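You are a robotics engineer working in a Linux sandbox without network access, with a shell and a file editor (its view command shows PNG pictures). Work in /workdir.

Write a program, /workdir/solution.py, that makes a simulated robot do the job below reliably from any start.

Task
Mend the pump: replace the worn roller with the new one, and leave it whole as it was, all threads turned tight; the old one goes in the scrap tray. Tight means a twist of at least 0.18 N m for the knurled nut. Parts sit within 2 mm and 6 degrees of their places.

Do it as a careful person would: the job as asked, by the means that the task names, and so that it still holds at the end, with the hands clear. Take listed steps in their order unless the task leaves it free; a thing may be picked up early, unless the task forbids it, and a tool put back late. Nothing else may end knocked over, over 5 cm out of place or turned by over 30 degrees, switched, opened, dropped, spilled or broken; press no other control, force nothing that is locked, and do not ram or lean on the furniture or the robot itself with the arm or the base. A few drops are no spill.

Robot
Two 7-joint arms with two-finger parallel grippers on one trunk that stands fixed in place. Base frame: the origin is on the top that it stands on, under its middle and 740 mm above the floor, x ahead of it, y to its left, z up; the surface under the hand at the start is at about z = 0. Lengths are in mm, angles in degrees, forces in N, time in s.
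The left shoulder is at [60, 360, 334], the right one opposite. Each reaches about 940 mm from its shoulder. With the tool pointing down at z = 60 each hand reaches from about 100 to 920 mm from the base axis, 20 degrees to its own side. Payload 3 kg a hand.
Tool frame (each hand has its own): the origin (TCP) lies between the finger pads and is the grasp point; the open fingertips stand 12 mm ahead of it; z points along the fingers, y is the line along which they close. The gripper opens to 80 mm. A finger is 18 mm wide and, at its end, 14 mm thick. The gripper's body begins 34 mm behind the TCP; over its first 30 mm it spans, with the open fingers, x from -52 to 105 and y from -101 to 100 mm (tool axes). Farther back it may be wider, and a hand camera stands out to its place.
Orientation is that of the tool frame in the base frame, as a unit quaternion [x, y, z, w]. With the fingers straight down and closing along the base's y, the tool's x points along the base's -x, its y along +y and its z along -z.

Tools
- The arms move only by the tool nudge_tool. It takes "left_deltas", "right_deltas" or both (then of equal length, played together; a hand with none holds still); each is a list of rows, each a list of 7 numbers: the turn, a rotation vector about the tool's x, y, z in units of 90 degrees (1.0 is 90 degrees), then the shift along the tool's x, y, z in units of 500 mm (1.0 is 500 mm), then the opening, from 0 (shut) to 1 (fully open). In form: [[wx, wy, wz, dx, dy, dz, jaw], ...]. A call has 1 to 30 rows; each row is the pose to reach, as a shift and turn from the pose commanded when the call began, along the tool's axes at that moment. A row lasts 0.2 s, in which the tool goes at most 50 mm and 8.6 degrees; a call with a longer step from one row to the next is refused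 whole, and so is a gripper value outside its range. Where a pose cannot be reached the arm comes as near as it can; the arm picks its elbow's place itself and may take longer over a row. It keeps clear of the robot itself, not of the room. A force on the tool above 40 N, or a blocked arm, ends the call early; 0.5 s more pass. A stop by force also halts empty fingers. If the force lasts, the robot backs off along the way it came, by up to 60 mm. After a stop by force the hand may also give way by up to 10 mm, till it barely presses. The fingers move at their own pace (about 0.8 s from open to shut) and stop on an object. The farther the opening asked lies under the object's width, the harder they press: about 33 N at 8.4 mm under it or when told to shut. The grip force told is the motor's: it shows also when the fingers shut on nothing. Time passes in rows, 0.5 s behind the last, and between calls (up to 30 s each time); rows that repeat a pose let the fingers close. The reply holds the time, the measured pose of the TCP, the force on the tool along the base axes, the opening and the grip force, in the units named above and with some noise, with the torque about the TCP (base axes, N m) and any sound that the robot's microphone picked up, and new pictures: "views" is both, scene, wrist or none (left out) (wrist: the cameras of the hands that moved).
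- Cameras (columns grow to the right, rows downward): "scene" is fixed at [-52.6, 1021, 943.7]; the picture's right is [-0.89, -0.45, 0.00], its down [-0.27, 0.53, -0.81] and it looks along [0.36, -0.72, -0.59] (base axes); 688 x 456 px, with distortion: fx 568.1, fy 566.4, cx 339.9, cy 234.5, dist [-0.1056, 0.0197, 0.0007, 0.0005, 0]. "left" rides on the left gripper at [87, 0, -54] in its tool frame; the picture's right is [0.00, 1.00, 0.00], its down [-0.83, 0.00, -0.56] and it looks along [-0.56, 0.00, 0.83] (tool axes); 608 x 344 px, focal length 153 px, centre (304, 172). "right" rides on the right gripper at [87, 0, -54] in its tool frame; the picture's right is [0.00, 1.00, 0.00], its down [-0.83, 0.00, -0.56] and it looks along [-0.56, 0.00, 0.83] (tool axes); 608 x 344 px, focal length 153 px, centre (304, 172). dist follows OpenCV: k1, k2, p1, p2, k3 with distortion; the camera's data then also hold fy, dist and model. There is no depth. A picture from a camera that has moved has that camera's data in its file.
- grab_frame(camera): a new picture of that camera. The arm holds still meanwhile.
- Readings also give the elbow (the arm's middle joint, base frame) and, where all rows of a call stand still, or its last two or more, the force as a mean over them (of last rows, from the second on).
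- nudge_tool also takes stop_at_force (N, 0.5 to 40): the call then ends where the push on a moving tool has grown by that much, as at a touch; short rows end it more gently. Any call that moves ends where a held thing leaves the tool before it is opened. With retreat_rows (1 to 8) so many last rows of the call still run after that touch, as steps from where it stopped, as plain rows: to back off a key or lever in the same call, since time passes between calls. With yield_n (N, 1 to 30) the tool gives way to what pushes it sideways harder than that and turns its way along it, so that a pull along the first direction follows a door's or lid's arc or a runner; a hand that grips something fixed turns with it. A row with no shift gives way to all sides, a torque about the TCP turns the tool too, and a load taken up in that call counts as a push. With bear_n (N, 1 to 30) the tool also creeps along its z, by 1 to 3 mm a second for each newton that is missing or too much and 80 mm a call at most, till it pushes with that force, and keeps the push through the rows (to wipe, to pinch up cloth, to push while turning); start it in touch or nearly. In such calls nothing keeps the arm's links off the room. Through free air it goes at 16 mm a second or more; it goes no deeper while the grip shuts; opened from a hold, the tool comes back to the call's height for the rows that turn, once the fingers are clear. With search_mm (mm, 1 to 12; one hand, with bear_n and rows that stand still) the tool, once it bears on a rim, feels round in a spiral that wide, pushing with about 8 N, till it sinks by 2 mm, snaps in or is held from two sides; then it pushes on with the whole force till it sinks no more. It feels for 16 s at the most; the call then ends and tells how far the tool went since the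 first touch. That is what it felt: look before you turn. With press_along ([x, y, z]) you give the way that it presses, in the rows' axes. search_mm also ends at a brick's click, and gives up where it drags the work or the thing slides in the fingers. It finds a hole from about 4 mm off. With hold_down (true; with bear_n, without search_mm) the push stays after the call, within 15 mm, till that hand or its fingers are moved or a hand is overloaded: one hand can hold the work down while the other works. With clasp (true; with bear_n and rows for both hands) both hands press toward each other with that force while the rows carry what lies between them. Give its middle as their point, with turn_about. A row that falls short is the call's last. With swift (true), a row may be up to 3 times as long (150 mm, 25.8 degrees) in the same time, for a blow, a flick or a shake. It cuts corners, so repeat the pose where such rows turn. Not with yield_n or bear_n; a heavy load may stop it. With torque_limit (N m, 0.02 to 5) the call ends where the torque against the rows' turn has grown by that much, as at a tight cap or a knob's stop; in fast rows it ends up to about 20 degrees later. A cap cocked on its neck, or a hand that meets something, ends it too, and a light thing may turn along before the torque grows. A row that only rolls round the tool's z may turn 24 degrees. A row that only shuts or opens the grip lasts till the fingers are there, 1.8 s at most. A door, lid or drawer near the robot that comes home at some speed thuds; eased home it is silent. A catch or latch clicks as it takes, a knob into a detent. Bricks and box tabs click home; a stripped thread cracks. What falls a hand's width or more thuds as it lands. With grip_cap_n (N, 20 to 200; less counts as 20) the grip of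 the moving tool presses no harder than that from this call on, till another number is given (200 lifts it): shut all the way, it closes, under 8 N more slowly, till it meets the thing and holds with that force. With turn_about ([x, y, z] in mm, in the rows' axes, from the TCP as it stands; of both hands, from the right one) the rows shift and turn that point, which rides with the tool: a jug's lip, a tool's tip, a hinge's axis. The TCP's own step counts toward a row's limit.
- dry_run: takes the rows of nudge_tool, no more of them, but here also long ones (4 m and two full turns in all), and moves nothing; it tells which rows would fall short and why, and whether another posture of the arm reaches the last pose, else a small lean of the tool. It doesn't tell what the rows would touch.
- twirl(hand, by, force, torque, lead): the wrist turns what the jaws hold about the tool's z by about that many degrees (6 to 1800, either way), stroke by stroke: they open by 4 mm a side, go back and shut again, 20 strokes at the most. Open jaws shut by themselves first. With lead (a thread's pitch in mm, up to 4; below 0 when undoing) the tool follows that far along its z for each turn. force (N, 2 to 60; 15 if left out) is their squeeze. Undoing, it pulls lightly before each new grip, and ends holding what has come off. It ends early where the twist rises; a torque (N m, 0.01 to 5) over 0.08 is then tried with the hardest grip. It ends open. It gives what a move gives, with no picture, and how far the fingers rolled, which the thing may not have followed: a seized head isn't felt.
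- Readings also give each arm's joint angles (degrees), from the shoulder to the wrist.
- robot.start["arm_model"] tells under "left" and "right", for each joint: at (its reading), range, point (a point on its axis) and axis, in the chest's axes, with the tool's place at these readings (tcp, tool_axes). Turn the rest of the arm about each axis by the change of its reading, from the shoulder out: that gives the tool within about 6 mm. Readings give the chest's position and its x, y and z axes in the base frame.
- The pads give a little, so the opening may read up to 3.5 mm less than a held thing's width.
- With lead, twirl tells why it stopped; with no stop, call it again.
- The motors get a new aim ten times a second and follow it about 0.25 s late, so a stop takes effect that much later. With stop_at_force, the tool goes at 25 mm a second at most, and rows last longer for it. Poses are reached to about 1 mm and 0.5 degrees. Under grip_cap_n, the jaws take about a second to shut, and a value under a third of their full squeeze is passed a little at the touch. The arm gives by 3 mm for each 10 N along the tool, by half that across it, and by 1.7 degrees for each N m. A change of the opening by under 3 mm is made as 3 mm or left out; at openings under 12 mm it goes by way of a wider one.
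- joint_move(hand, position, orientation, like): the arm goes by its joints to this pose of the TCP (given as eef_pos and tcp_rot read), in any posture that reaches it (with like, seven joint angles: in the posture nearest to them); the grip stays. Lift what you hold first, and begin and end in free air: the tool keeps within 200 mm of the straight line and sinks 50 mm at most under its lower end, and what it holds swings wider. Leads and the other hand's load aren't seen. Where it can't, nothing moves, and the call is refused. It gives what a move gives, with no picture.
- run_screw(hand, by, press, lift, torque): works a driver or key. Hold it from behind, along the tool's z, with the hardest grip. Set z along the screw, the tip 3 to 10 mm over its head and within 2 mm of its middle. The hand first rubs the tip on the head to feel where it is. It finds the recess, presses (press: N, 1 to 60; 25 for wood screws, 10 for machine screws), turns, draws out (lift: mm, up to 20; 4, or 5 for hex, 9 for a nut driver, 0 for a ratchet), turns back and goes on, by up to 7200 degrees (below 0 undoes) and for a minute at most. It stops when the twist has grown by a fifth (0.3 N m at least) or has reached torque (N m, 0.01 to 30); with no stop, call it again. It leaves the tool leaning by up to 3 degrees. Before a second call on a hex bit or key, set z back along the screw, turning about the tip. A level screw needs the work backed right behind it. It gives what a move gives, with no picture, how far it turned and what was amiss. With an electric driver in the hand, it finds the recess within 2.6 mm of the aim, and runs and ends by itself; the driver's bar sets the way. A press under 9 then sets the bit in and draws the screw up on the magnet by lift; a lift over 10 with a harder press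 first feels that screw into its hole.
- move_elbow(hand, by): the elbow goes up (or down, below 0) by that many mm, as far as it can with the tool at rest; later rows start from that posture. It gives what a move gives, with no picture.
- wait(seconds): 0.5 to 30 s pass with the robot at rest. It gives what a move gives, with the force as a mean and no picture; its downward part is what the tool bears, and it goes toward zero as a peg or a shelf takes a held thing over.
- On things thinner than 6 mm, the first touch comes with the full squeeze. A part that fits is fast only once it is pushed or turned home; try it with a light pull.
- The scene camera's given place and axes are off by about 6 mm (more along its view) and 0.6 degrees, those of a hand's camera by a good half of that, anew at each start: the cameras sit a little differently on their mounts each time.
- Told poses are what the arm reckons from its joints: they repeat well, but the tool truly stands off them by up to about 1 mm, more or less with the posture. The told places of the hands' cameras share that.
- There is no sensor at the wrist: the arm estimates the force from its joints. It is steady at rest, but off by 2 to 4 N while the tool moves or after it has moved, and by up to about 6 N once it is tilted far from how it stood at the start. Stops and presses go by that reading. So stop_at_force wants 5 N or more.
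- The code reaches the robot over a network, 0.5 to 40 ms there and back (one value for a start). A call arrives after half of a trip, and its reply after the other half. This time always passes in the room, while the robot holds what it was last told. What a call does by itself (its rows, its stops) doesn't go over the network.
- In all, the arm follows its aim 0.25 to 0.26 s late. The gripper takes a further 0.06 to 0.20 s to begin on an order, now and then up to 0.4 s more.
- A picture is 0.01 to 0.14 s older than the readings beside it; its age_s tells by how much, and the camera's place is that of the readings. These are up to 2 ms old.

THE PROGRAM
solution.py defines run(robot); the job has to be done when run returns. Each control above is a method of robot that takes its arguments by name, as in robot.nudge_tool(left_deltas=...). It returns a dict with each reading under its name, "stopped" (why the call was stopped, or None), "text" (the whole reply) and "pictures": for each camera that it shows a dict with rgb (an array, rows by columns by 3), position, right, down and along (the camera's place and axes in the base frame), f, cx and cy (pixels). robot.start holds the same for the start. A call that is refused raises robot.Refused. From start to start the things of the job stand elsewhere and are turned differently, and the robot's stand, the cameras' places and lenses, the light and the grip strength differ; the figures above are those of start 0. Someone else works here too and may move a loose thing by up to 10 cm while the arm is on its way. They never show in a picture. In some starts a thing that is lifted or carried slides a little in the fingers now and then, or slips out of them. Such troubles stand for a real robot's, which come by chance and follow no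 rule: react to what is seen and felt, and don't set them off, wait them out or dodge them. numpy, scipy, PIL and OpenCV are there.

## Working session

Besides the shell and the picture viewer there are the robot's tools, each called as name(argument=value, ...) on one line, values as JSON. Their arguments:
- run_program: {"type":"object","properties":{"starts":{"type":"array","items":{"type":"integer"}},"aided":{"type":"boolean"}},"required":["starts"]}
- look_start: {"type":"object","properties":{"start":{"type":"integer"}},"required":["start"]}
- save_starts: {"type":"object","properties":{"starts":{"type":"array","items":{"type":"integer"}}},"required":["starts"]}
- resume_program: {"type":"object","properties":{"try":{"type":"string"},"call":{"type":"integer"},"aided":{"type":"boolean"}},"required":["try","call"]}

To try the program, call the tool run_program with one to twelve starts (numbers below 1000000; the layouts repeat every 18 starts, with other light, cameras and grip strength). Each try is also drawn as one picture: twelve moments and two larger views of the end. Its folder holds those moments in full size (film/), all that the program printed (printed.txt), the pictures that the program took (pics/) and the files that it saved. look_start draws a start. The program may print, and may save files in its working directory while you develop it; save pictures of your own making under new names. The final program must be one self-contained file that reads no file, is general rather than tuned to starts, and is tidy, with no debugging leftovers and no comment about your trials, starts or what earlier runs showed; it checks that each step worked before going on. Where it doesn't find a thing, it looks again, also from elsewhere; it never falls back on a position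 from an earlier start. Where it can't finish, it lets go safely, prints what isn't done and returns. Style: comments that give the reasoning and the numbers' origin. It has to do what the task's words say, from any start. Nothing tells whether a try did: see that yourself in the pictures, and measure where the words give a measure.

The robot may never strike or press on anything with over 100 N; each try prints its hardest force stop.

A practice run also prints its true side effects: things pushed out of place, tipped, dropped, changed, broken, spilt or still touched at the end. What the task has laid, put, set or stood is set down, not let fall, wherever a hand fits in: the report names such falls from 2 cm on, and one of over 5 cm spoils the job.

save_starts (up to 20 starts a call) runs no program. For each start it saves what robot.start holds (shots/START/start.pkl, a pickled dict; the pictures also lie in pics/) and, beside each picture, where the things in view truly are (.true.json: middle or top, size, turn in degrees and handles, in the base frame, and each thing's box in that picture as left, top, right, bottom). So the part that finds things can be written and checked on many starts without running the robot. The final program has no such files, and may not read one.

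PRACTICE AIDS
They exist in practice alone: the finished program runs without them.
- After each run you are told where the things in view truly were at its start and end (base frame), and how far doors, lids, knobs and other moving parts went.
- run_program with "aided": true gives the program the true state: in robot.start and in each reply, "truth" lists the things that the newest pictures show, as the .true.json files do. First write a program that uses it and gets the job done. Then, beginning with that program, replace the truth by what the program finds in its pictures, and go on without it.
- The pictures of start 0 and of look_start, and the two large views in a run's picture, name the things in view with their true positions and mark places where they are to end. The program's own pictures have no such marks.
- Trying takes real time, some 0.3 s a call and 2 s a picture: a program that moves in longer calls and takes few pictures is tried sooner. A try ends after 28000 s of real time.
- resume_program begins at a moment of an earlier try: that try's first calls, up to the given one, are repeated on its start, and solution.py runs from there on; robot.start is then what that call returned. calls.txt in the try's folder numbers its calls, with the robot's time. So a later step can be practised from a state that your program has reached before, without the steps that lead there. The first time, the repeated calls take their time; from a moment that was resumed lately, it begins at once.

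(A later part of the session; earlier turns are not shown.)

```bash
cd /workdir && cat src/70_job.py
```

```text
# ------------------------------------------------------------------- the job

HOVER = 180.0       # a part hangs up to 25 mm under the TCP, and the nuts' tops are at 135
CARRY = 215.0       # a move by the joints may sink by 50
HIGH = 330.0        # the leaflet is 265 tall
TALL = 140.0        # what is higher than the pump
TIGHT = 0.25        # N m; 0.18 is asked for, and the fingers slip on the knurl at about 0.35
THREAD, PITCH = 6.0, 1.0    # mm from a nut's seat to the end of its thread, and for each turn
# Places to look down from, for the left arm; the right one takes their mirror images.
LOOKOUTS = ((420, 200), (420, -130), (330, 40), (430, 420), (300, -250))


class Job:
    def __init__(self, robot):
        self.arms = [Arm(robot, "left"), Arm(robot, "right")]
        self.scene = Scene()

    # -------------------------------------------------------- getting about

    def rise(self, height):
        arm = self.arm
        if arm.pose.p[2] < HOVER - 20:
            arm.move(at_height(arm.pose, HOVER), step=25)
        if arm.pose.p[2] < height - 5:
            arm.move(arm.within_reach(at_height(arm.pose, height)))

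    def travel(self, goal):
        """Goes up, across over everything, and down to a pose that is itself in free air."""
        arm = self.arm
        if flat_distance(arm.pose.p, goal.p) > 30 or angle_between(arm.pose, goal) > 20:
            obstacles = self.scene.obstacles()
            tall = obstacles[obstacles[:, 2] > TALL]
            stops, way = arm.route(goal)
            clear = all(arm.room(at_height(tool, CARRY - 20), arm.opening, tall, arm.load) > 20 for tool in way)
            height = CARRY if clear else HIGH
            self.rise(height)
            for stop in stops:
                arm.swing(arm.within_reach(at_height(stop, max(goal.p[2], height))))
        if not arm.is_at(goal, 3, 1.5):
            arm.move(goal, step=30)

    def park(self):
        self.rise(HIGH)
        self.arm.park(self.scene.pump.pose.p)

    def best_arm(self, *points, keep=10.0):
        """The present arm if it has that margin at all the points, else the better one."""
        return max(self.arms, key=lambda arm: min(arm.margin(*points), keep + 1) + 5 * (arm is self.arm))

    def serves(self, arm, point):
        """Whether an arm reaches a point, or comes about as near to it as the other one does."""
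        return arm.margin(point) > min(max(other.margin(point) for other in self.arms), -9) - 5

    def use(self, arm):
        """Goes on with this arm."""
        if arm is not self.arm:
            self.park()
            self.arm = arm
            arm.circle(0)
            self.scene.map_table(next(self.lookouts()))
        if not arm.mount.known:
            self.calibrate()

    # ------------------------------------------------------------ looking

    def observe(self):
        view = self.arm.look()
        return view, self.scene.update(view)

    def lookouts(self):
        """Yields views of the table from high up, one place after another."""
        for x, y in LOOKOUTS:
            self.rise(HIGH)
            self.arm.swing(hand_pose((x, y * self.arm.sign, HIGH), 0, 34))
            view = self.arm.look()
            view.tints()
            self.scene.update(view)
            yield view

    def survey(self):
        """Finds pump, tray and new roller, maps the free table from at least three places, and picks an arm."""
        scene, idle = self.scene, self.arms[1]
        idle.circle(75 * idle.sign)
        views = []
        for view in self.lookouts():
            views.append(view)
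            scene.track(scene.new, view)
            missing = [thing.name for thing in (scene.pump, scene.tray, scene.new) if thing.pose is None]
            if len(views) >= 3 and not missing:
                break
        else:
            raise Trouble("not found: " + ", ".join(missing))
        for view in views:
            scene.map_table(view)
        places = [self.place_of(nut).p for nut in scene.nuts]
        arm = self.best_arm(*places, scene.new.pose.p, scene.tray.pose.p, keep=60)
        self.use(arm if arm.margin(*places) > 20 else self.best_arm(scene.pump.pose.p, keep=200))
        for arm in self.arms:
            if arm is not self.arm:
                arm.park(scene.pump.pose.p)

    def calibrate(self):
        """Finds how the hand camera truly sits, from views round the pump.

        Each view is added to the fit as it comes, so that the next one starts close to its edges.
        """
        arm, pump = self.arm, self.scene.pump
        for _ in range(3):
            views = []
            for z, spin in ((260, 90), (170, 90), (170, 55), (170, 10), (170, -40), (170, -90)):
                point = arm.within_reach(hand_pose(pump.pose.p + z * UP, 0)).p
                self.travel(hand_pose(point, arm.easy_yaw(point) + spin))
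                views.append(arm.look())
                if len(views) == 1:
                    self.scene.track(pump, views[0])
                pump.pose, share = fit(views, pump.solids, at_height(pump.pose, 0), STANDING, (),
                                       (8, 6, 4, 3, 2, 2), arm.mount)
            if share > 0.7:
                arm.mount.known = True
                return
            arm.mount.error[:] = 0
            self.find(pump)
        raise Trouble("the views of the pump do not agree")

    def find(self, thing):
        """Looks for a thing that is not where it was, from high up."""
        if not any(self.scene.track(thing, view) for view in self.lookouts()):
            raise Trouble(f"the {thing.name} is nowhere to be seen")

    def approach(self, thing, goal):
        """Goes over a pose that was planned for a thing. Returns the view from there, unless the thing has moved."""
        before = thing.pose
        self.travel(at_height(goal, HOVER))
        view, seen = self.observe()
        if thing not in seen and not self.scene.track(thing, view):
            self.find(thing)
        elif is_near(thing.pose, before):
            return view
        return None

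    def over_pump(self, plan):
        """Goes over the pose that `plan` gives on the pump, till a view from there finds the pump in place."""
        for _ in range(5):
            view = self.approach(self.scene.pump, plan())
            if view:
                return view
        raise Trouble("the pump does not stay in one place")

    def lift_of(self, part):
        """How far over its seat a part is, as a view from above shows it; infinite if it is not there."""
        scene = self.scene
        view = self.over_pump(lambda: self.arm.pose)
        scene.set_mounted(part, False)
        others = [(scene.pump.solids, scene.pump.pose)]
        scene.set_mounted(part, True)
        guesses = [raised(self.place_of(part), z) for z in (0, 3, 6)]
        pose, share = best_fit(view, part.solids, guesses, (0.2, 0.2, 10, 0, 0, 0), others)
        return pose.p[2] - self.place_of(part).p[2] if share >= part.trust else np.inf

    def recover(self, part):
        """Finds a part that has got away: back on its pins or studs, or wherever it has fallen."""
        arm, scene = self.arm, self.scene
        part.held = part.pose = None
        arm.set_fingers(part.opening)
        arm.call("wait", seconds=3)     # it bounces and rolls
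        self.rise(HOVER)
        scene.set_mounted(part, flat_distance(arm.pose.p, self.place_of(part).p) < 20)
        part.lift = self.lift_of(part) if part.mounted else np.inf
        part.fallen, part.judged_from = part.lift > THREAD + 5, np.inf
        if part.fallen:
            scene.set_mounted(part, False)
            if not scene.track(part, self.observe()[0]):
                self.find(part)

    # ------------------------------------------------------- taking hold

    def place_of(self, part):
        return self.scene.pump.pose @ part.seat

    def lean_for(self, arm, part):
        """The hand's pitch on a part: none, but on a nut out of reach enough to bring the wrist back into it."""
        if part not in self.scene.nuts:
            return 0.0
        radius = arm.polar(self.place_of(part).p)[1]
        excess = radius - np.clip(radius, NEAR, FAR)
        # Each degree moves the wrist by 2.3 mm at the ends of a stroke; from 15 on the camera would meet the pump.
        return 0.0 if abs(excess) < 5 else float(-np.sign(excess) * np.clip(abs(excess) / 2.3, 5, 15))

    def turns_at_pump(self, arm, part):
        """The hand's yaws on a part, in its own frame, that the wrist can take at the part's place."""
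        yaws = np.arange(90, 450, part.period or 180)
        rolls = [abs(arm.roll(self.place_of(part) @ part.grasp(yaw))) for yaw in yaws]
        return [yaw for roll, yaw in sorted(zip(rolls, yaws)) if roll < ROLL_RANGE]

    def close_on(self, part, grasp):
        """Comes in round a part along the fingers and shuts them. Tells whether it is held."""
        arm = self.arm
        start = backed(grasp, -grasp.inverse()(arm.pose.p)[2])
        arm.settle(start)
        if not arm.feel(grasp) and arm.is_at(grasp, 5, 3):
            arm.settle(grasp)
            arm.set_fingers(0)
            if part.explains(arm.gap):
                return True
            arm.set_fingers(part.opening)
        arm.move(start, step=15)
        return False

    def note_held(self, part, pose):
        """Notes that the part, which lay at this pose, is now in the middle between the pads."""
        held = self.arm.pose.inverse() @ pose
        held.p[1] -= held((0, 0, part.length / 2))[1]
        self.arm.load, part.held = part, held
        part.fallen, part.judged_from = not is_upright(pose), np.inf
        self.scene.set_mounted(part, False)

    def take_off(self, part, target):
        """Takes a part off its pins or studs, if possible with an arm that also reaches the target."""
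        point = self.place_of(part).p
        arm = self.best_arm(point, target, keep=5)
        self.use(arm if arm.margin(point) > 0 else self.best_arm(point))
        if part in self.scene.nuts:
            return self.unscrew(part)
        arm = self.arm
        for _ in range(2):
            arm.set_fingers(part.opening)
            yaw = self.turns_at_pump(arm, part)[0]
            self.over_pump(lambda: self.place_of(part) @ part.grasp(yaw))
            place = raised(self.place_of(part), part.lift)
            if self.close_on(part, place @ part.grasp(yaw)):
                self.note_held(part, place)
                if arm.feel(at_height(arm.pose, part.entry + part.grip + 5), force=30):
                    raise Trouble(f"the {part.name} sticks on the pump")
                return
        raise Lost(f"the {part.name} could not be gripped")

    def suits(self, arm, part, held):
        """Whether a part with this pose in the tool frame can go onto the pump without a new grip."""
        hold = held.inverse()
        return (abs(hand_pitch(hold) - self.lean_for(arm, part)) < 6
                and (not part.period or abs(wrap(hand_yaw(hold) - 90, part.period)) < 12))

    def grasps(self, arm, part, pose):
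        """The ways to take a loose part: the tool's pose, the part's pose, and a cost for the handling to come."""
        if is_upright(pose):
            fitting, lean = self.turns_at_pump(arm, part), self.lean_for(arm, part)
            for pitch, yaw in itertools.product((lean, 15, -15, 30, PITCH_UP), range(90, 450, 15)):
                grasp = part.grasp(yaw, pitch)
                cost = 30 * (part.period and yaw not in fitting) if self.suits(arm, part, grasp.inverse()) else 50
                yield pose @ grasp, pose, cost + abs(pitch - lean) / 5
        else:
            # The cost is the tilt that it keeps, beyond what the best grasp would leave.
            for tool, alike, askew in part.tipped_grasps(pose):
                held = tool.inverse() @ alike
                kept = (hand_pose((0, 0, 0), 0, righting(held, hand_pitch(tool))) @ held).tilt
                yield tool, alike, kept - max(pose.tilt - (PITCH_UP - PITCH_DOWN), 0) + askew

    def plan_grasp(self, arm, part, pose, obstacles, failed=()):
        """An arm's best grasp on a loose part: its merit, the tool's pose, and the part's pose in the tool frame.

        The merit is up to 20 for room, less the costs. Grasps like the failed ones come last.
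        """
        options = [(cost + arm.strain(tool) + 40 * sum(angle_between(tool, f) < 20 for f in failed), tool, alike)
                   for tool, alike, cost in self.grasps(arm, part, pose)]
        best = -np.inf, None, None
        for cost, tool, alike in sorted(options, key=lambda option: option[0]):
            if 20 - cost <= best[0]:
                break
            room = arm.room(tool, part.opening, obstacles)
            # The errors of sight and of the arm can use up 4 mm.
            merit = min(room, 20) - 20 * max(4 - room, 0) - cost
            if room > 0 and merit > best[0]:
                best = merit, tool, tool.inverse() @ alike
        return best

    def pick_up(self, part, target):
        """Takes a loose part, if possible with an arm that also reaches the target."""
        failed = []

        def plan(arm):
            return self.plan_grasp(arm, part, part.pose, self.scene.obstacles(part), failed)

        for _ in range(8):
            # Each change of arms, and each handing over by way of the table, is one more chance to lose it.
            self.use(max(self.arms, key=lambda a: plan(a)[0] + 25 * (a is self.arm) + 60 * self.serves(a, target)))
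            arm, (_, grasp, _) = self.arm, plan(self.arm)
            if grasp is None:
                raise Trouble(f"there is no room for the hand round the {part.name}")
            arm.set_fingers(part.opening)
            if not self.approach(part, backed(grasp, 40)):
                continue
            (_, grasp, held), before = plan(arm), part.pose
            if grasp is None:
                continue
            self.travel(at_height(backed(grasp, 40), HOVER))
            if not arm.feel(backed(grasp, 40), step=10):
                # A last look with the fingertips just short of it.
                if not (self.scene.track(part, arm.look()) and is_near(part.pose, before)):
                    continue
                grasp = part.pose @ before.inverse() @ grasp
                if self.close_on(part, grasp):
                    self.note_held(part, grasp @ held)
                    arm.move(raised(arm.pose, 30), step=10)
                    return
            failed.append(grasp)
        raise Trouble(f"the {part.name} could not be picked up")

    def measure_hold(self, part, view):
        """Finds how the part sits in the fingers: it may sink between the pads, swing, or twist about its axis.

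        One view tells its distance only to a few mm, so its grip point is kept close to the tool's x = 0.
        """
        if part.fallen:
            return      # it is only set down again, and looked at then
        down, view = -view.tool.R[2], view.from_tool()
< truncated lines 319-325 >
...lse stayed
        if share >= part.trust:
            part.held = pose @ Pose(-part.grip * UP)

    def bring(self, part, target, well_held=lambda: True):
        """Gets a part upright into the hand of an arm that reaches the target, by way of the table if need be."""
        for _ in range(7):
            if part.mounted:
                self.take_off(part, target)
            elif part.held is None:
                self.pick_up(part, target)
            arm = self.arm if self.serves(self.arm, target) else self.best_arm(target)
            if arm is self.arm and not part.fallen and well_held():
                return
            self.set_aside(part, arm, target)
        raise Trouble(f"the {part.name} could not be brought to its place")

    # ------------------------------------------------------ putting down

    def tool_for(self, part, point, spin):
        """The tool's pose with the held part at a point, as upright as the hand's pitch allows.

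        The wrist is rolled by `spin` from its middle.
        """
        tool = hand_pose(point, self.arm.easy_yaw(point) + spin, righting(part.held, hand_pitch(self.arm.pose)))
        return Pose(point) @ part.resting(tool.R @ part.held.R) @ part.held.inverse()

    def free_spot(self, part, taker, near, avoid):
        """The tool's pose at a place on the table with room to set the part down and to take it again."""
        arm, scene, obstacles = self.arm, self.scene, self.scene.obstacles(part)
        # The wall behind the table, and the shoulders, are given a wide berth.
        points = [p for p in FLOOR[::2, ::2][scene.free[::2, ::2]]
                  if p[0] < 550 and all(flat_distance(p, a.shoulder) > 280 for a in self.arms)
                  and min(arm.margin(p), taker.margin(p)) > 40 and all(flat_distance(p, a) > 60 for a in avoid)
                  and not is_over(scene.pump, p, (130, 100)) and not is_over(scene.tray, p, (90, 75))]

        tall = KDTree(obstacles[obstacles[:, 2] > TALL, :2])

        def appeal(point):
            """Open table round a place, and along the way there, keeps the part in reach if it rolls or falls."""
            gaps = np.linalg.norm(obstacles[:, :2] - point[:2], axis=1) + 70 * (obstacles[:, 2] < 32)
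            passing = tall.query(np.linspace(near[:2], point[:2], 10))[0]
            return (min(gaps.min() - part.hull[:, 0].max() / 2, 145) - 0.25 * flat_distance(point, near)
                    - np.maximum(190 - passing, 0).mean())

        best, most = None, -60.0
        for point in sorted(points, key=appeal, reverse=True):
            for spin in (0, 30, -30, 60, -60, 90, -90, 120, -120):
                tool = self.tool_for(part, point, spin)
                room = arm.room(tool, part.opening, obstacles, part)
                merit = min(room, 30) - 10 - arm.strain(tool)
                if room > 5 and merit > most:
                    merit = min(merit, self.plan_grasp(taker, part, part.settled(tool @ part.held), obstacles)[0])
                    if merit > 13:
                        return tool
                    if merit > most:
                        best, most = tool, merit
        if best is None:
            raise Trouble(f"no room on the table for the {part.name}")
        return best

    def lay_down(self, part, goal):
        """Lowers the held part until it bears, lets go, and sees where it stands.

        Keeps hold, and tells so, if it does not bear at the expected height.
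        """
        arm = self.arm
        arm.move(at_height(goal, HOVER))
        if arm.feel(raised(goal, 10), step=10) or not arm.feel(raised(goal, -15), step=2, force=6):
            arm.move(raised(arm.pose, 30), step=15)
            return False
        part.pose = part.settled(goal @ part.held)
        self.release(part)
        if not self.scene.track(part, arm.look()):
            self.recover(part)
        return True

    def release(self, part):
        self.arm.set_fingers(part.opening)
        part.held = None
        self.arm.move(raised(self.arm.pose, 35), step=12)

    def set_aside(self, part, taker, near):
        """Stands the held part on a free piece of table, where the arm `taker` can fetch it."""
        arm, scene, avoid = self.arm, self.scene, []
        for _ in range(6):
            spot = self.free_spot(part, taker, near, avoid)
            point = (spot @ part.held).p * (1, 1, 0)
            self.travel(at_height(spot, HOVER))
            view, _ = self.observe()
            self.measure_hold(part, view)
            spot = self.tool_for(part, point, hand_yaw(spot) - arm.easy_yaw(point))
            # Someone may have put something there since the table was mapped.
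            shown, bare = scene.table_in(view)
            outline_there = (spot @ part.held)(part.hull)[:, :2]
            in_way = sum(np.linalg.norm(outline_there - cell[:2], axis=1).min() < 22 for cell in FLOOR[shown & ~bare])
            room = arm.room(spot, part.opening, scene.obstacles(part), part)
            if in_way <= 2 and room > 3 and self.lay_down(part, spot):
                return
            avoid.append(point)
        raise Trouble(f"the {part.name} could not be set down")

    def put_by(self, part):
        """Takes a part off the pump and stands it on the table."""
        point = self.place_of(part).p
        self.bring(part, point)
        self.set_aside(part, self.arm, point)

    def plan_scrap(self, part):
        """The tool's pose for standing a roller in the tray: near its middle, with room for the hand."""
        tray, obstacles = self.scene.tray, self.scene.obstacles(part)
        points = tray.pose([(x, y, TRAY_FLOOR) for x in (-20, 0, 20) for y in (-8, 0, 8)])
        return max((self.tool_for(part, point, spin) for point in points for spin in range(-120, 121, 15)),
                   key=lambda tool: min(self.arm.room(tool, part.opening, obstacles), 14) - self.arm.strain(tool) / 2
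                   - flat_distance(tool.p, tray.pose.p) / 10)

    def scrap(self, part):
        """Takes a roller off the pump and stands it in the tray."""
        tray = self.scene.tray
        for _ in range(6):
            self.bring(part, tray.pose.p)
            view = self.approach(tray, self.plan_scrap(part))
            if view:
                self.measure_hold(part, view)
                goal = self.plan_scrap(part)
                self.travel(at_height(goal, HOVER))
                if self.lay_down(part, goal) and is_over(tray, part.pose.p, (55, 40)):
                    return
        raise Trouble(f"the {part.name} could not be stood in the tray")

    # ----------------------------------------------------------- fitting

    def plan_fit(self, part):
        """The tool's pose with the held part at its place; turned as it was, if the wrist allows."""
        place, hold = self.place_of(part), part.held.inverse()
        if part in self.scene.nuts:
            return self.tool_for(part, place.p, self.stroke(part)[0])
        if not part.period:
            # The fingers pass between the two good rollers and the hose only when they close along x.
            return min((place @ Pose.level(0, 0, 0, yaw - hand_yaw(hold)) @ hold for yaw in (90, 270)),
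                       key=self.arm.strain)
        tools = [place @ Pose.level(0, 0, 0, spin) @ hold for spin in range(0, 360, part.period)]
        return tools[0] if abs(self.arm.roll(tools[0])) < ROLL_RANGE + 10 else min(tools, key=self.arm.strain)

    def put_on(self, part, lift):
        """Threads the part onto its pins or studs, down to about `lift` mm over its seat."""
        def well_held():
            return self.suits(self.arm, part, part.held)

        for attempt in range(7):
            self.bring(part, self.place_of(part).p, well_held)
            arm = self.arm
            self.measure_hold(part, self.over_pump(lambda: self.plan_fit(part)))
            if not well_held():
                continue
            goal = self.plan_fit(part)
            above = raised(goal, part.entry - part.seat.p[2] + 6)
            arm.move(above, step=15)
            arm.settle(above, 0.35)
            arm.feel(raised(goal, -4), step=2)
            # If it has started on, or a new aim has not helped, the hand feels its way further.
            if arm.pose.p[2] > goal.p[2] + lift + 2.2 and (attempt or arm.pose.p[2] < above.p[2] - 10):
                arm.play([arm.pose] * 3, bear_n=10, search_mm=4)
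            if arm.pose.p[2] <= goal.p[2] + lift + 2.2:
                self.release(part)
                self.scene.set_mounted(part, True)
                return
            arm.feel(at_height(arm.pose, above.p[2] + 2), force=30)
            if attempt % 2:
                self.set_aside(part, arm, goal.p)   # for a fresh grip
        raise Trouble(f"the {part.name} does not go onto the pump")

    def install(self, part, lift=0.0):
        """Puts a part on, and sees that it has come down to `lift` mm over its seat."""
        for _ in range(3):
            self.put_on(part, lift)
            part.lift = min(self.lift_of(part), lift + 5)
            if part.lift < lift + 1.7:
                return
        raise Trouble(f"the {part.name} does not sit down in its place")

    # -------------------------------------------------------------- nuts

    def stroke(self, nut):
        """The middle of the wrist's strokes on a nut, as a roll, and their length in degrees.

        A leaning hand has to keep its lean pointing at the shoulder, or near that.
        """
        return (-self.arm.sign * ROLL_MIDDLE, 100.0) if self.lean_for(self.arm, nut) else (0.0, 160.0)

    def nut_grasp(self, nut, way):
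        """The tool's pose at the start of a stroke that way (1 undoes)."""
        point = self.place_of(nut).p + (nut.grip + np.clip(nut.lift, 0, THREAD)) * UP
        middle, length = self.stroke(nut)
        return hand_pose(point, self.arm.easy_yaw(point) + middle - way * length / 2, self.lean_for(self.arm, nut))

    def grip_nut(self, nut, way):
        for _ in range(2):
            self.arm.set_fingers(nut.opening)
            self.over_pump(lambda: self.nut_grasp(nut, way))
            if self.close_on(nut, self.nut_grasp(nut, way)):
                return
        raise Lost(f"{nut.name} could not be gripped")

    def turn_nut(self, nut, degrees, **options):
        """Turns the gripped nut and counts its travel. Tells whether the turn was stopped."""
        arm, before = self.arm, hand_yaw(self.arm.pose)
        stopped = arm.twist(degrees, self.lean_for(arm, nut), **options)
        nut.lift += PITCH * wrap(hand_yaw(arm.pose) - before) / 360
        return stopped

    def regrip(self, nut, way):
        """Opens the fingers, takes the wrist back to the start of its stroke and shuts them again."""
        arm, start = self.arm, self.nut_grasp(nut, way)
        arm.set_fingers(nut.width + 11)
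        if not arm.twist(wrap(hand_yaw(start) - hand_yaw(arm.pose)), self.lean_for(arm, nut)):
            arm.settle(start, 1.0)
            arm.set_fingers(0)
        if not nut.explains(arm.gap):
            self.grip_nut(nut, way)

    def unscrew(self, nut):
        """Undoes a nut and ends holding it."""
        arm, length, stops = self.arm, self.stroke(nut)[1], 0
        self.grip_nut(nut, 1)
        while nut.lift < 3 * THREAD and stops < 4:
            stops += bool(self.turn_nut(nut, length))
            # A pull of 8 N tells whether it is off, and does not lift the pump.
            if nut.lift > THREAD + 0.3:
                start = arm.pose
                if not arm.feel(raised(start, 6), step=1):
                    self.note_held(nut, Pose(arm.pose.p - nut.grip * UP))
                    arm.feel(raised(start, 16), force=15)
                    return
                arm.play([start] * 2)
            self.regrip(nut, 1)
        raise Trouble(f"{nut.name} does not come off")

    def tighten(self, nut):
        """Runs a nut down and turns it tight."""
        length, stops = self.stroke(nut)[1], 0
        self.grip_nut(nut, -1)
        for _ in range(int(THREAD / PITCH * 360 / length) + 25):
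            stopped = self.turn_nut(nut, -length, torque_limit=TIGHT)
            # The arm's own friction can feign a stop, so only three in a row at the seat count.
            stops = stops + 1 if stopped and nut.lift < 0.2 else 0
            self.regrip(nut, -1)
            if stops == 3:
                # A new grip can turn the nut back a little, so the last turn goes on till the fingers slip.
                self.turn_nut(nut, -80)
                break
        self.release(nut)
        if stops < 3:
            raise Trouble(f"{nut.name} does not get tight")

    def screw_on(self, nut):
        """Puts a nut on its stud, tightens it, and sees that it has come down to the bridge."""
        self.install(nut, THREAD)
        nut.lift = THREAD
        for _ in range(3):
            self.tighten(nut)
            nut.lift = min(self.lift_of(nut), THREAD)
            if nut.lift < 1.2:
                return
        raise Trouble(f"{nut.name} does not come down to the bridge")

    # --------------------------------------------------------- the whole

    def steps(self):
        """The repair as the leaflet shows it: what each step is, its method, and its part."""
        scene = self.scene
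        over_roller = *scene.nuts, scene.bridge, scene.plate
        return [*((f"take off the {part.name}", self.put_by, part) for part in over_roller),
                ("scrap the worn roller", self.scrap, scene.worn),
                *((f"fit the {part.name}", self.install, part) for part in (scene.new, scene.plate, scene.bridge)),
                *((f"tighten the {nut.name}", self.screw_on, nut) for nut in scene.nuts)]

    def persist(self, step, part):
        """Does a step. If its part gets away, it is found again and the step is taken up from there."""
        for _ in range(4):
            try:
                return step(part)
            except Lost:
                self.recover(part)
        raise Trouble(f"the {part.name} keeps getting away")

    def withdraw(self):
        """Sets down what the hand still holds, and takes the hand away from the work."""
        arm = self.arm
        with contextlib.suppress(Trouble):
            if arm.load is not None:
                self.set_aside(arm.load, arm, arm.pose.p)
        with contextlib.suppress(Trouble):
            if arm.load is not None:
                arm.feel(at_height(arm.pose, 15))
        with contextlib.suppress(Trouble):
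            arm.set_fingers(min(arm.gap + 12, 80))
            self.rise(HIGH)
            arm.circle(90 * arm.sign)


def run(robot):
    job = Job(robot)
    steps = job.steps()
    try:
        job.survey()
        while steps:
            job.persist(*steps[0][1:])
            del steps[0]
    except Trouble as trouble:
        print(f"Stopped: {trouble}. Not done: {'; '.join(step[0] for step in steps)}.")
    job.withdraw()
```

```bash
cd /workdir && cat src/00_head.py src/50_scene.py
```

```text
"""Replaces the pump's worn roller.

The two knurled nuts, the bridge and the roller plate come off and are stood on the table. The worn
roller goes into the scrap tray, the new one onto its pin, and the rest back on, with the nuts tight.

Everything is found by fitting its outline to the edges in the hand cameras' pictures, and is looked
at again just before it is touched, since it may have been moved. Lengths are in mm, angles in degrees.
"""


# ---------------------------------------------------------------- the things

class Thing:
    """Something on the table, and how it is recognised.

    `marks` lists its telltale patches: colour test, area in mm², and the patch's middle in the
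    thing's frame. `period` is the turn after which it looks the same again (0: it is round).
    `trust` is the share of its outline that has to be found, and `spread` is as for `fit`.
    `slack` is how far round its last place it is tried as well when it fits poorly there.
    """

    def __init__(self, name, shape, marks, period, trust, spread=None, slack=0):
        self.name, self.shape, self.marks, self.period, self.trust = name, shape, marks, period, trust
        self.spread, self.slack = spread or (LEVEL if period else ROUND), slack
        self.solids = shape()
        self.pose = None

    def ways_to_lie(self):
        """For each way that it may lie now: its poses on the table at all turns that differ, and their spread."""
        return [([Pose.level(0, 0, 0, yaw) for yaw in range(0, self.period or 1, 8)], self.spread)]

    def follow(self, view, others):
        """Refits it where it was last seen. Returns the share of its outline found there, or 0 if it is gone."""
        pose, share = fit([view], self.solids, self.pose, self.spread if is_upright(self.pose) else LEVEL, others)
        if self.slack and share < self.trust + 0.2:
            shifts = grid(-self.slack, self.slack, -self.slack, self.slack, 5).reshape(-1, 3)
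            nearby = best_fit(view, self.solids, [Pose(shift) @ self.pose for shift in shifts], self.spread, others)
            pose, share = nearby if nearby[1] > share else (pose, share)
        if share < self.trust:
            return 0.0
        self.pose = pose
        return share

    def search(self, view, others, places, least):
        """Tries it at the places that a function finds for its marks. Tells whether it fits one by that share."""
        results = []
        for looks, area, mark in self.marks:
            for point in places(looks, area, mark[2]):
                for poses, spread in self.ways_to_lie():
                    guesses = [Pose(point - pose(mark) * (1, 1, 0)) @ pose for pose in poses]
                    results.append(best_fit(view, self.solids, guesses, spread, others))
        if self.period == 360:
            # The pump looks much the same from behind.
            results += [fit([view], self.solids, pose @ Pose.level(0, 0, 0, 180), self.spread, others)
                        for pose, share in results if share > 0.5]
        results = [r for r in results if r[1] >= least and shown_share(view, self.solids, r[0], others) > 0.4]
        if results:
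            pose = max(results, key=lambda result: result[1])[0]
            # Of the turns that look alike, keep the one nearest to how it stood.
            if self.period and self.pose is not None and is_upright(pose):
                spin = self.pose.yaw - pose.yaw
                pose = pose @ Pose.level(0, 0, 0, spin - wrap(spin, self.period))
            self.pose = pose
        return bool(results)


# The hand can pitch this far before the camera, or the back of the gripper, meets the table.
PITCH_DOWN, PITCH_UP = -22.0, 50.0


def righting(held, present):
    """The hand's pitch that brings a part with this pose in the tool frame nearest to upright.

    No pitch helps unless the fingers close across the part's axis; the present one is kept then.
    """
    if abs(held.R[1, 2]) > 0.1:
        return present
    return float(np.clip(hand_pitch(held.inverse()), PITCH_DOWN, PITCH_UP))


class Part(Thing):
    """A loose part of the pump.

    It is held `grip` mm over its foot, where it is `width` wide, and taken with `play` mm beside
    each finger. Its foot belongs at `seat` on the pump, and is threaded onto its pins or studs at
    `entry`. After a fall it may lie tipped about its x by one of `tilts`, and is then held `waist`
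    mm from its foot. A `reversible` one is the same from both ends.
    """

    def __init__(self, name, shape, marks, period, trust, grip, width, play, seat, entry, tilts, waist,
                 reversible=False):
        super().__init__(name, shape, marks, period, trust)
        self.grip, self.width, self.play = grip, width, play
        self.seat, self.entry = Pose(seat), entry
        self.tilts, self.waist, self.reversible = tilts, waist, reversible
        self.hull = np.vstack([lifted(s.xy, z) for s in self.solids if s.planes is not None for z in (s.z0, s.z1)])
        self.length = self.hull[:, 2].max()
        self.mounted = True
        self.lift = 0.0             # how far over its seat it is while mounted
        self.fallen = False         # whether it may lie tipped
        self.judged_from = np.inf   # the distance of the nearest view that told how it lies
        self.held = None            # its pose in the tool frame while it is in the fingers

    @property
    def opening(self):
        """How far apart the fingers are set for it. Lying askew between them it takes more room."""
        return self.width + 2 * self.play + 8 * self.fallen

    def explains(self, gap):
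        """Whether shut fingers that stand this far apart can be holding it. The pads give by up to 3.5 mm."""
        return 11 < gap < self.opening - 4 if self.fallen else -4.5 < gap - self.width < 3

    def resting(self, R):
        """Its pose, turned like this, with its lowest point on the table."""
        return Pose(-(self.hull @ R.T)[:, 2].min() * UP, R)

    def settled(self, pose):
        """How it comes to lie when it is let go at this pose, touching what is under it."""
        tilt = min((0, *self.tilts), key=lambda tilt: abs(tilt - pose.tilt))
        yaw = heading(pose.R[:, 2]) - 90 if tilt else pose.yaw
        return Pose.level(*pose.p[:2], pose(self.hull)[:, 2].min(), yaw) @ self.resting(turn("x", -tilt))

    def ways_to_lie(self):
        ways = super().ways_to_lie()
        for tilt in self.tilts if self.fallen else ():
            rest = self.resting(turn("x", -tilt))
            ways.append(([Pose.level(0, 0, 0, yaw) @ rest for yaw in range(0, 360, 10)], LEVEL))
        return ways

    def grasp(self, yaw=90.0, pitch=0.0):
        """The tool's pose in the part's frame. At 90 the fingers close along the part's x."""
        return hand_pose((0, 0, self.grip), yaw, pitch)

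    def tipped_grasps(self, lying):
        """The ways to take it as it lies: the tool's pose, its own pose, and how far askew the fingers close.

        They close across its axis; on a round part also along it or at any angle between.
        """
        for pose in [lying] + self.reversible * [lying @ Pose(self.length * UP, turn("y", 180))]:
            for yaw in range(0, 360, 15):
                along = abs(hand_pose((0, 0, 0), pose.yaw + yaw).R[:, 1] @ pose.R[:, 2])
                if along < 0.02 or not self.period:
                    point = pose((0, 0, self.waist if along < 0.02 else self.length / 2))
                    # The corners of the fingertips are 15 mm from the TCP.
                    point[2] = max(point[2], pose(self.hull)[:, 2].min() + 17)
                    for pitch in (PITCH_DOWN, 0, 25, PITCH_UP):
                        yield hand_pose(point, pose.yaw + yaw, pitch), pose, abs(wrap(yaw, 90)) * (along > 0.02)


def make_parts():
    nuts = [Part(f"knurled nut {i + 1}", nut_shape, [(is_black, 550, (0, 0, 12))], 0, 0.55,
                 grip=17, width=25, play=8.5, seat=(x, 0, 117), entry=STUD_TOP, tilts=(54, 90, 180), waist=12)
            for i, x in enumerate((-STUD_X, STUD_X))]
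    bridge = Part("bridge", bridge_shape, [(is_brass, 600, (0, 0, 18))], 180, 0.55,
                  grip=22, width=27.5, play=8.75, seat=(0, 0, 109), entry=STUD_TOP, tilts=(93,), waist=23)
    plate = Part("roller plate", plate_shape, [(is_red, 2000, (0, 0, 5))], 120, 0.55,
                 grip=22, width=15, play=8.5, seat=(0, 0, 102), entry=PIN_TOP, tilts=(121,), waist=23)
    # The rollers are held at their very top: any lower, the gripper's body would meet the studs.
    roller = dict(grip=25, width=20.5, play=7.25, seat=(*PINS[0], 76), entry=PIN_TOP, tilts=(90,), waist=17,
                  reversible=True)
    worn = Part("worn roller", roller_shape, [(is_brown, 450, (0, 0, 15))], 0, 0.6, **roller)
    new = Part("new roller", roller_shape, [(is_white, 450, (0, 0, 18))], 0, 0.65, **roller)
    new.mounted = False
    return nuts, bridge, plate, worn, new


# The pump stands level, but the arm's own errors make it seem a little raised or tilted.
STANDING = (30, 30, 1.5, 0.3, 0.3, 20)
CELL = 10
FLOOR = grid(0, 700, -600, 600, CELL)


def is_over(thing, point, half):
    """Whether a point lies over a rectangle round a thing's middle."""
    return bool(np.all(np.abs(thing.pose.inverse()(point)[:2]) < half))


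class Scene:
    """Where everything is, and which of the table is free."""

    def __init__(self):
        self.nuts, self.bridge, self.plate, self.worn, self.new = make_parts()
        self.parts = [*self.nuts, self.bridge, self.plate, self.worn, self.new]
        # A view from across the table can misplace the pump by 6 mm, more than a close one can take up.
        self.pump = Thing("pump", pump_shape, [(is_brass, 600, (0, 0, 128)), (is_white, 28000, (0, 0, DECK))],
                          360, 0.6, STANDING, slack=10)
        self.tray = Thing("scrap tray", tray_shape, [(is_red, 10800, (0, 0, 20))], 180, 0.6)
        self.free = np.zeros(FLOOR.shape[:2], bool)
        self.set_mounted(self.worn, True)

    def set_mounted(self, part, mounted):
        """Notes that a part has come off the pump or gone onto it."""
        part.mounted = mounted
        self.pump.solids = pump_shape() + [s for p in self.parts if p.mounted for s in p.shape(*p.seat.p)]

    def standing(self):
        """The things that stand on the table by themselves, as far as they have been found."""
        loose = [part for part in self.parts if not part.mounted and part.held is None]
        return [thing for thing in (self.pump, self.tray, *loose) if thing.pose is not None]

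    def others(self, view, but=None):
        """The (shape, pose) of all that may hide a thing in a view. The open tray hides next to nothing."""
        things = [(t.solids, t.pose) for t in self.standing() if t not in (but, self.tray)]
        return things + [(p.solids, view.tool @ p.held) for p in self.parts if p.held is not None and p is not but]

    def may_stand_at(self, point):
        """Whether a point is on the open table, as far as that has been mapped. The leaflet shows parts too."""
        return not self.free.any() or np.linalg.norm(FLOOR[self.free][:, :2] - point[:2], axis=1).min() < 2 * CELL

    def track(self, thing, view):
        """Finds a thing in a view: where it was, or else wherever it has been moved to or has fallen."""
        others, fallen = self.others(view, thing), thing in self.parts and thing.fallen
        share = 0.0 if thing.pose is None else thing.follow(view, others)
        # From afar an upturned part can pass for an upright one, so only as near a view may judge that anew.
        if share and not (fallen and np.linalg.norm(view.camera().p - thing.pose.p) < thing.judged_from + 20):
            return True

        def places(looks, area, z):
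            # The white roller is told from other white by the table round it.
            for point in patches(view, looks, area, z, others, alone=thing is self.new):
                if self.may_stand_at(point) and not (fallen and is_over(self.pump, point, (104, 74))):
                    yield point * (1, 1, 0) + TRAY_FLOOR * UP * (fallen and is_over(self.tray, point, (55, 40)))
            for point in patches(view, looks, area, DECK + z, others) if fallen else ():
                if is_over(self.pump, point, (100, 70)):
                    yield point - z * UP

        found = thing.search(view, others, places, max(thing.trust, share + 0.04)) or share > 0
        if found and fallen:
            thing.judged_from = np.linalg.norm(view.camera().p - thing.pose.p)
        return found

    def update(self, view):
        """Keeps up with the two big things, as far as a view shows the place where they were."""
        seen = []
        for thing in (self.pump, self.tray):
            if thing.pose is None or shown_share(view, thing.solids, thing.pose, self.others(view, thing)) > 0.4:
                seen += [thing] if self.track(thing, view) else []
        return seen

    def table_in(self, view):
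        """Which floor cells a view shows at all, and which of them as bare table."""
        points = FLOOR.reshape(-1, 3)
        shown = view.sees(points, self.others(view))
        table = cv2.medianBlur(is_table(*view.tints()).astype(np.uint8), 5)
        columns, rows = np.round(view.project(points[shown])).astype(int).T
        bare = np.zeros(len(points), bool)
        bare[shown] = table[rows, columns] > 0
        return shown.reshape(self.free.shape), bare.reshape(self.free.shape)

    def map_table(self, view):
        """Adds what a view from high up shows as table, or as taken by a known thing, to the free cells."""
        known = self.table_in(view)[1].astype(np.uint8)
        for thing in self.standing():
            outlines = [thing.pose(lifted(s.xy, 0)) for s in thing.solids if s.planes is not None]
            cells = np.round((np.vstack(outlines) - FLOOR[0, 0])[:, 1::-1] / CELL).astype(np.int32)
            taken = cv2.fillConvexPoly(np.zeros_like(known), cv2.convexHull(cells), 1)
            known |= cv2.dilate(taken, np.ones((7, 7)))
        self.free |= cv2.morphologyEx(known, cv2.MORPH_OPEN, np.ones((3, 3))) > 0

    def obstacles(self, but=None):
        """Points on top of everything that the hand has to keep off."""
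        points = []
        for thing in self.standing():
            if thing is not but:
                points += [thing.pose(solid.rim()) for solid in thing.solids]
        # What was never seen as table is taken for the leaflet. That leans away from the robot, rising by
        # at most 2 mm for each mm up to 265. Its sides are sheer, and up to 20 degrees off the x axis.
        taken = cv2.morphologyEx((~self.free).astype(np.uint8), cv2.MORPH_OPEN, np.ones((3, 3)))
        depth = np.zeros(taken.shape)
        for row in range(1, len(taken)):
            depth[row] = (depth[row - 1] + CELL) * taken[row]
        height = np.minimum(2 * cv2.dilate(depth, np.ones((3, 11))), 270)
        near = cv2.dilate(taken, np.ones((3, 5))) > 0
        points.append(np.c_[FLOOR[near][:, :2], height[near]])
        # The camera post and the arms' pedestals.
        for x, y, radius in ((0, 0, 50), (60, 360, 105), (60, -360, 105)):
            points += [lifted(ring([(x, y)], radius, 10)[0], z) for z in (60, 200)]
        return np.vstack(points)
```

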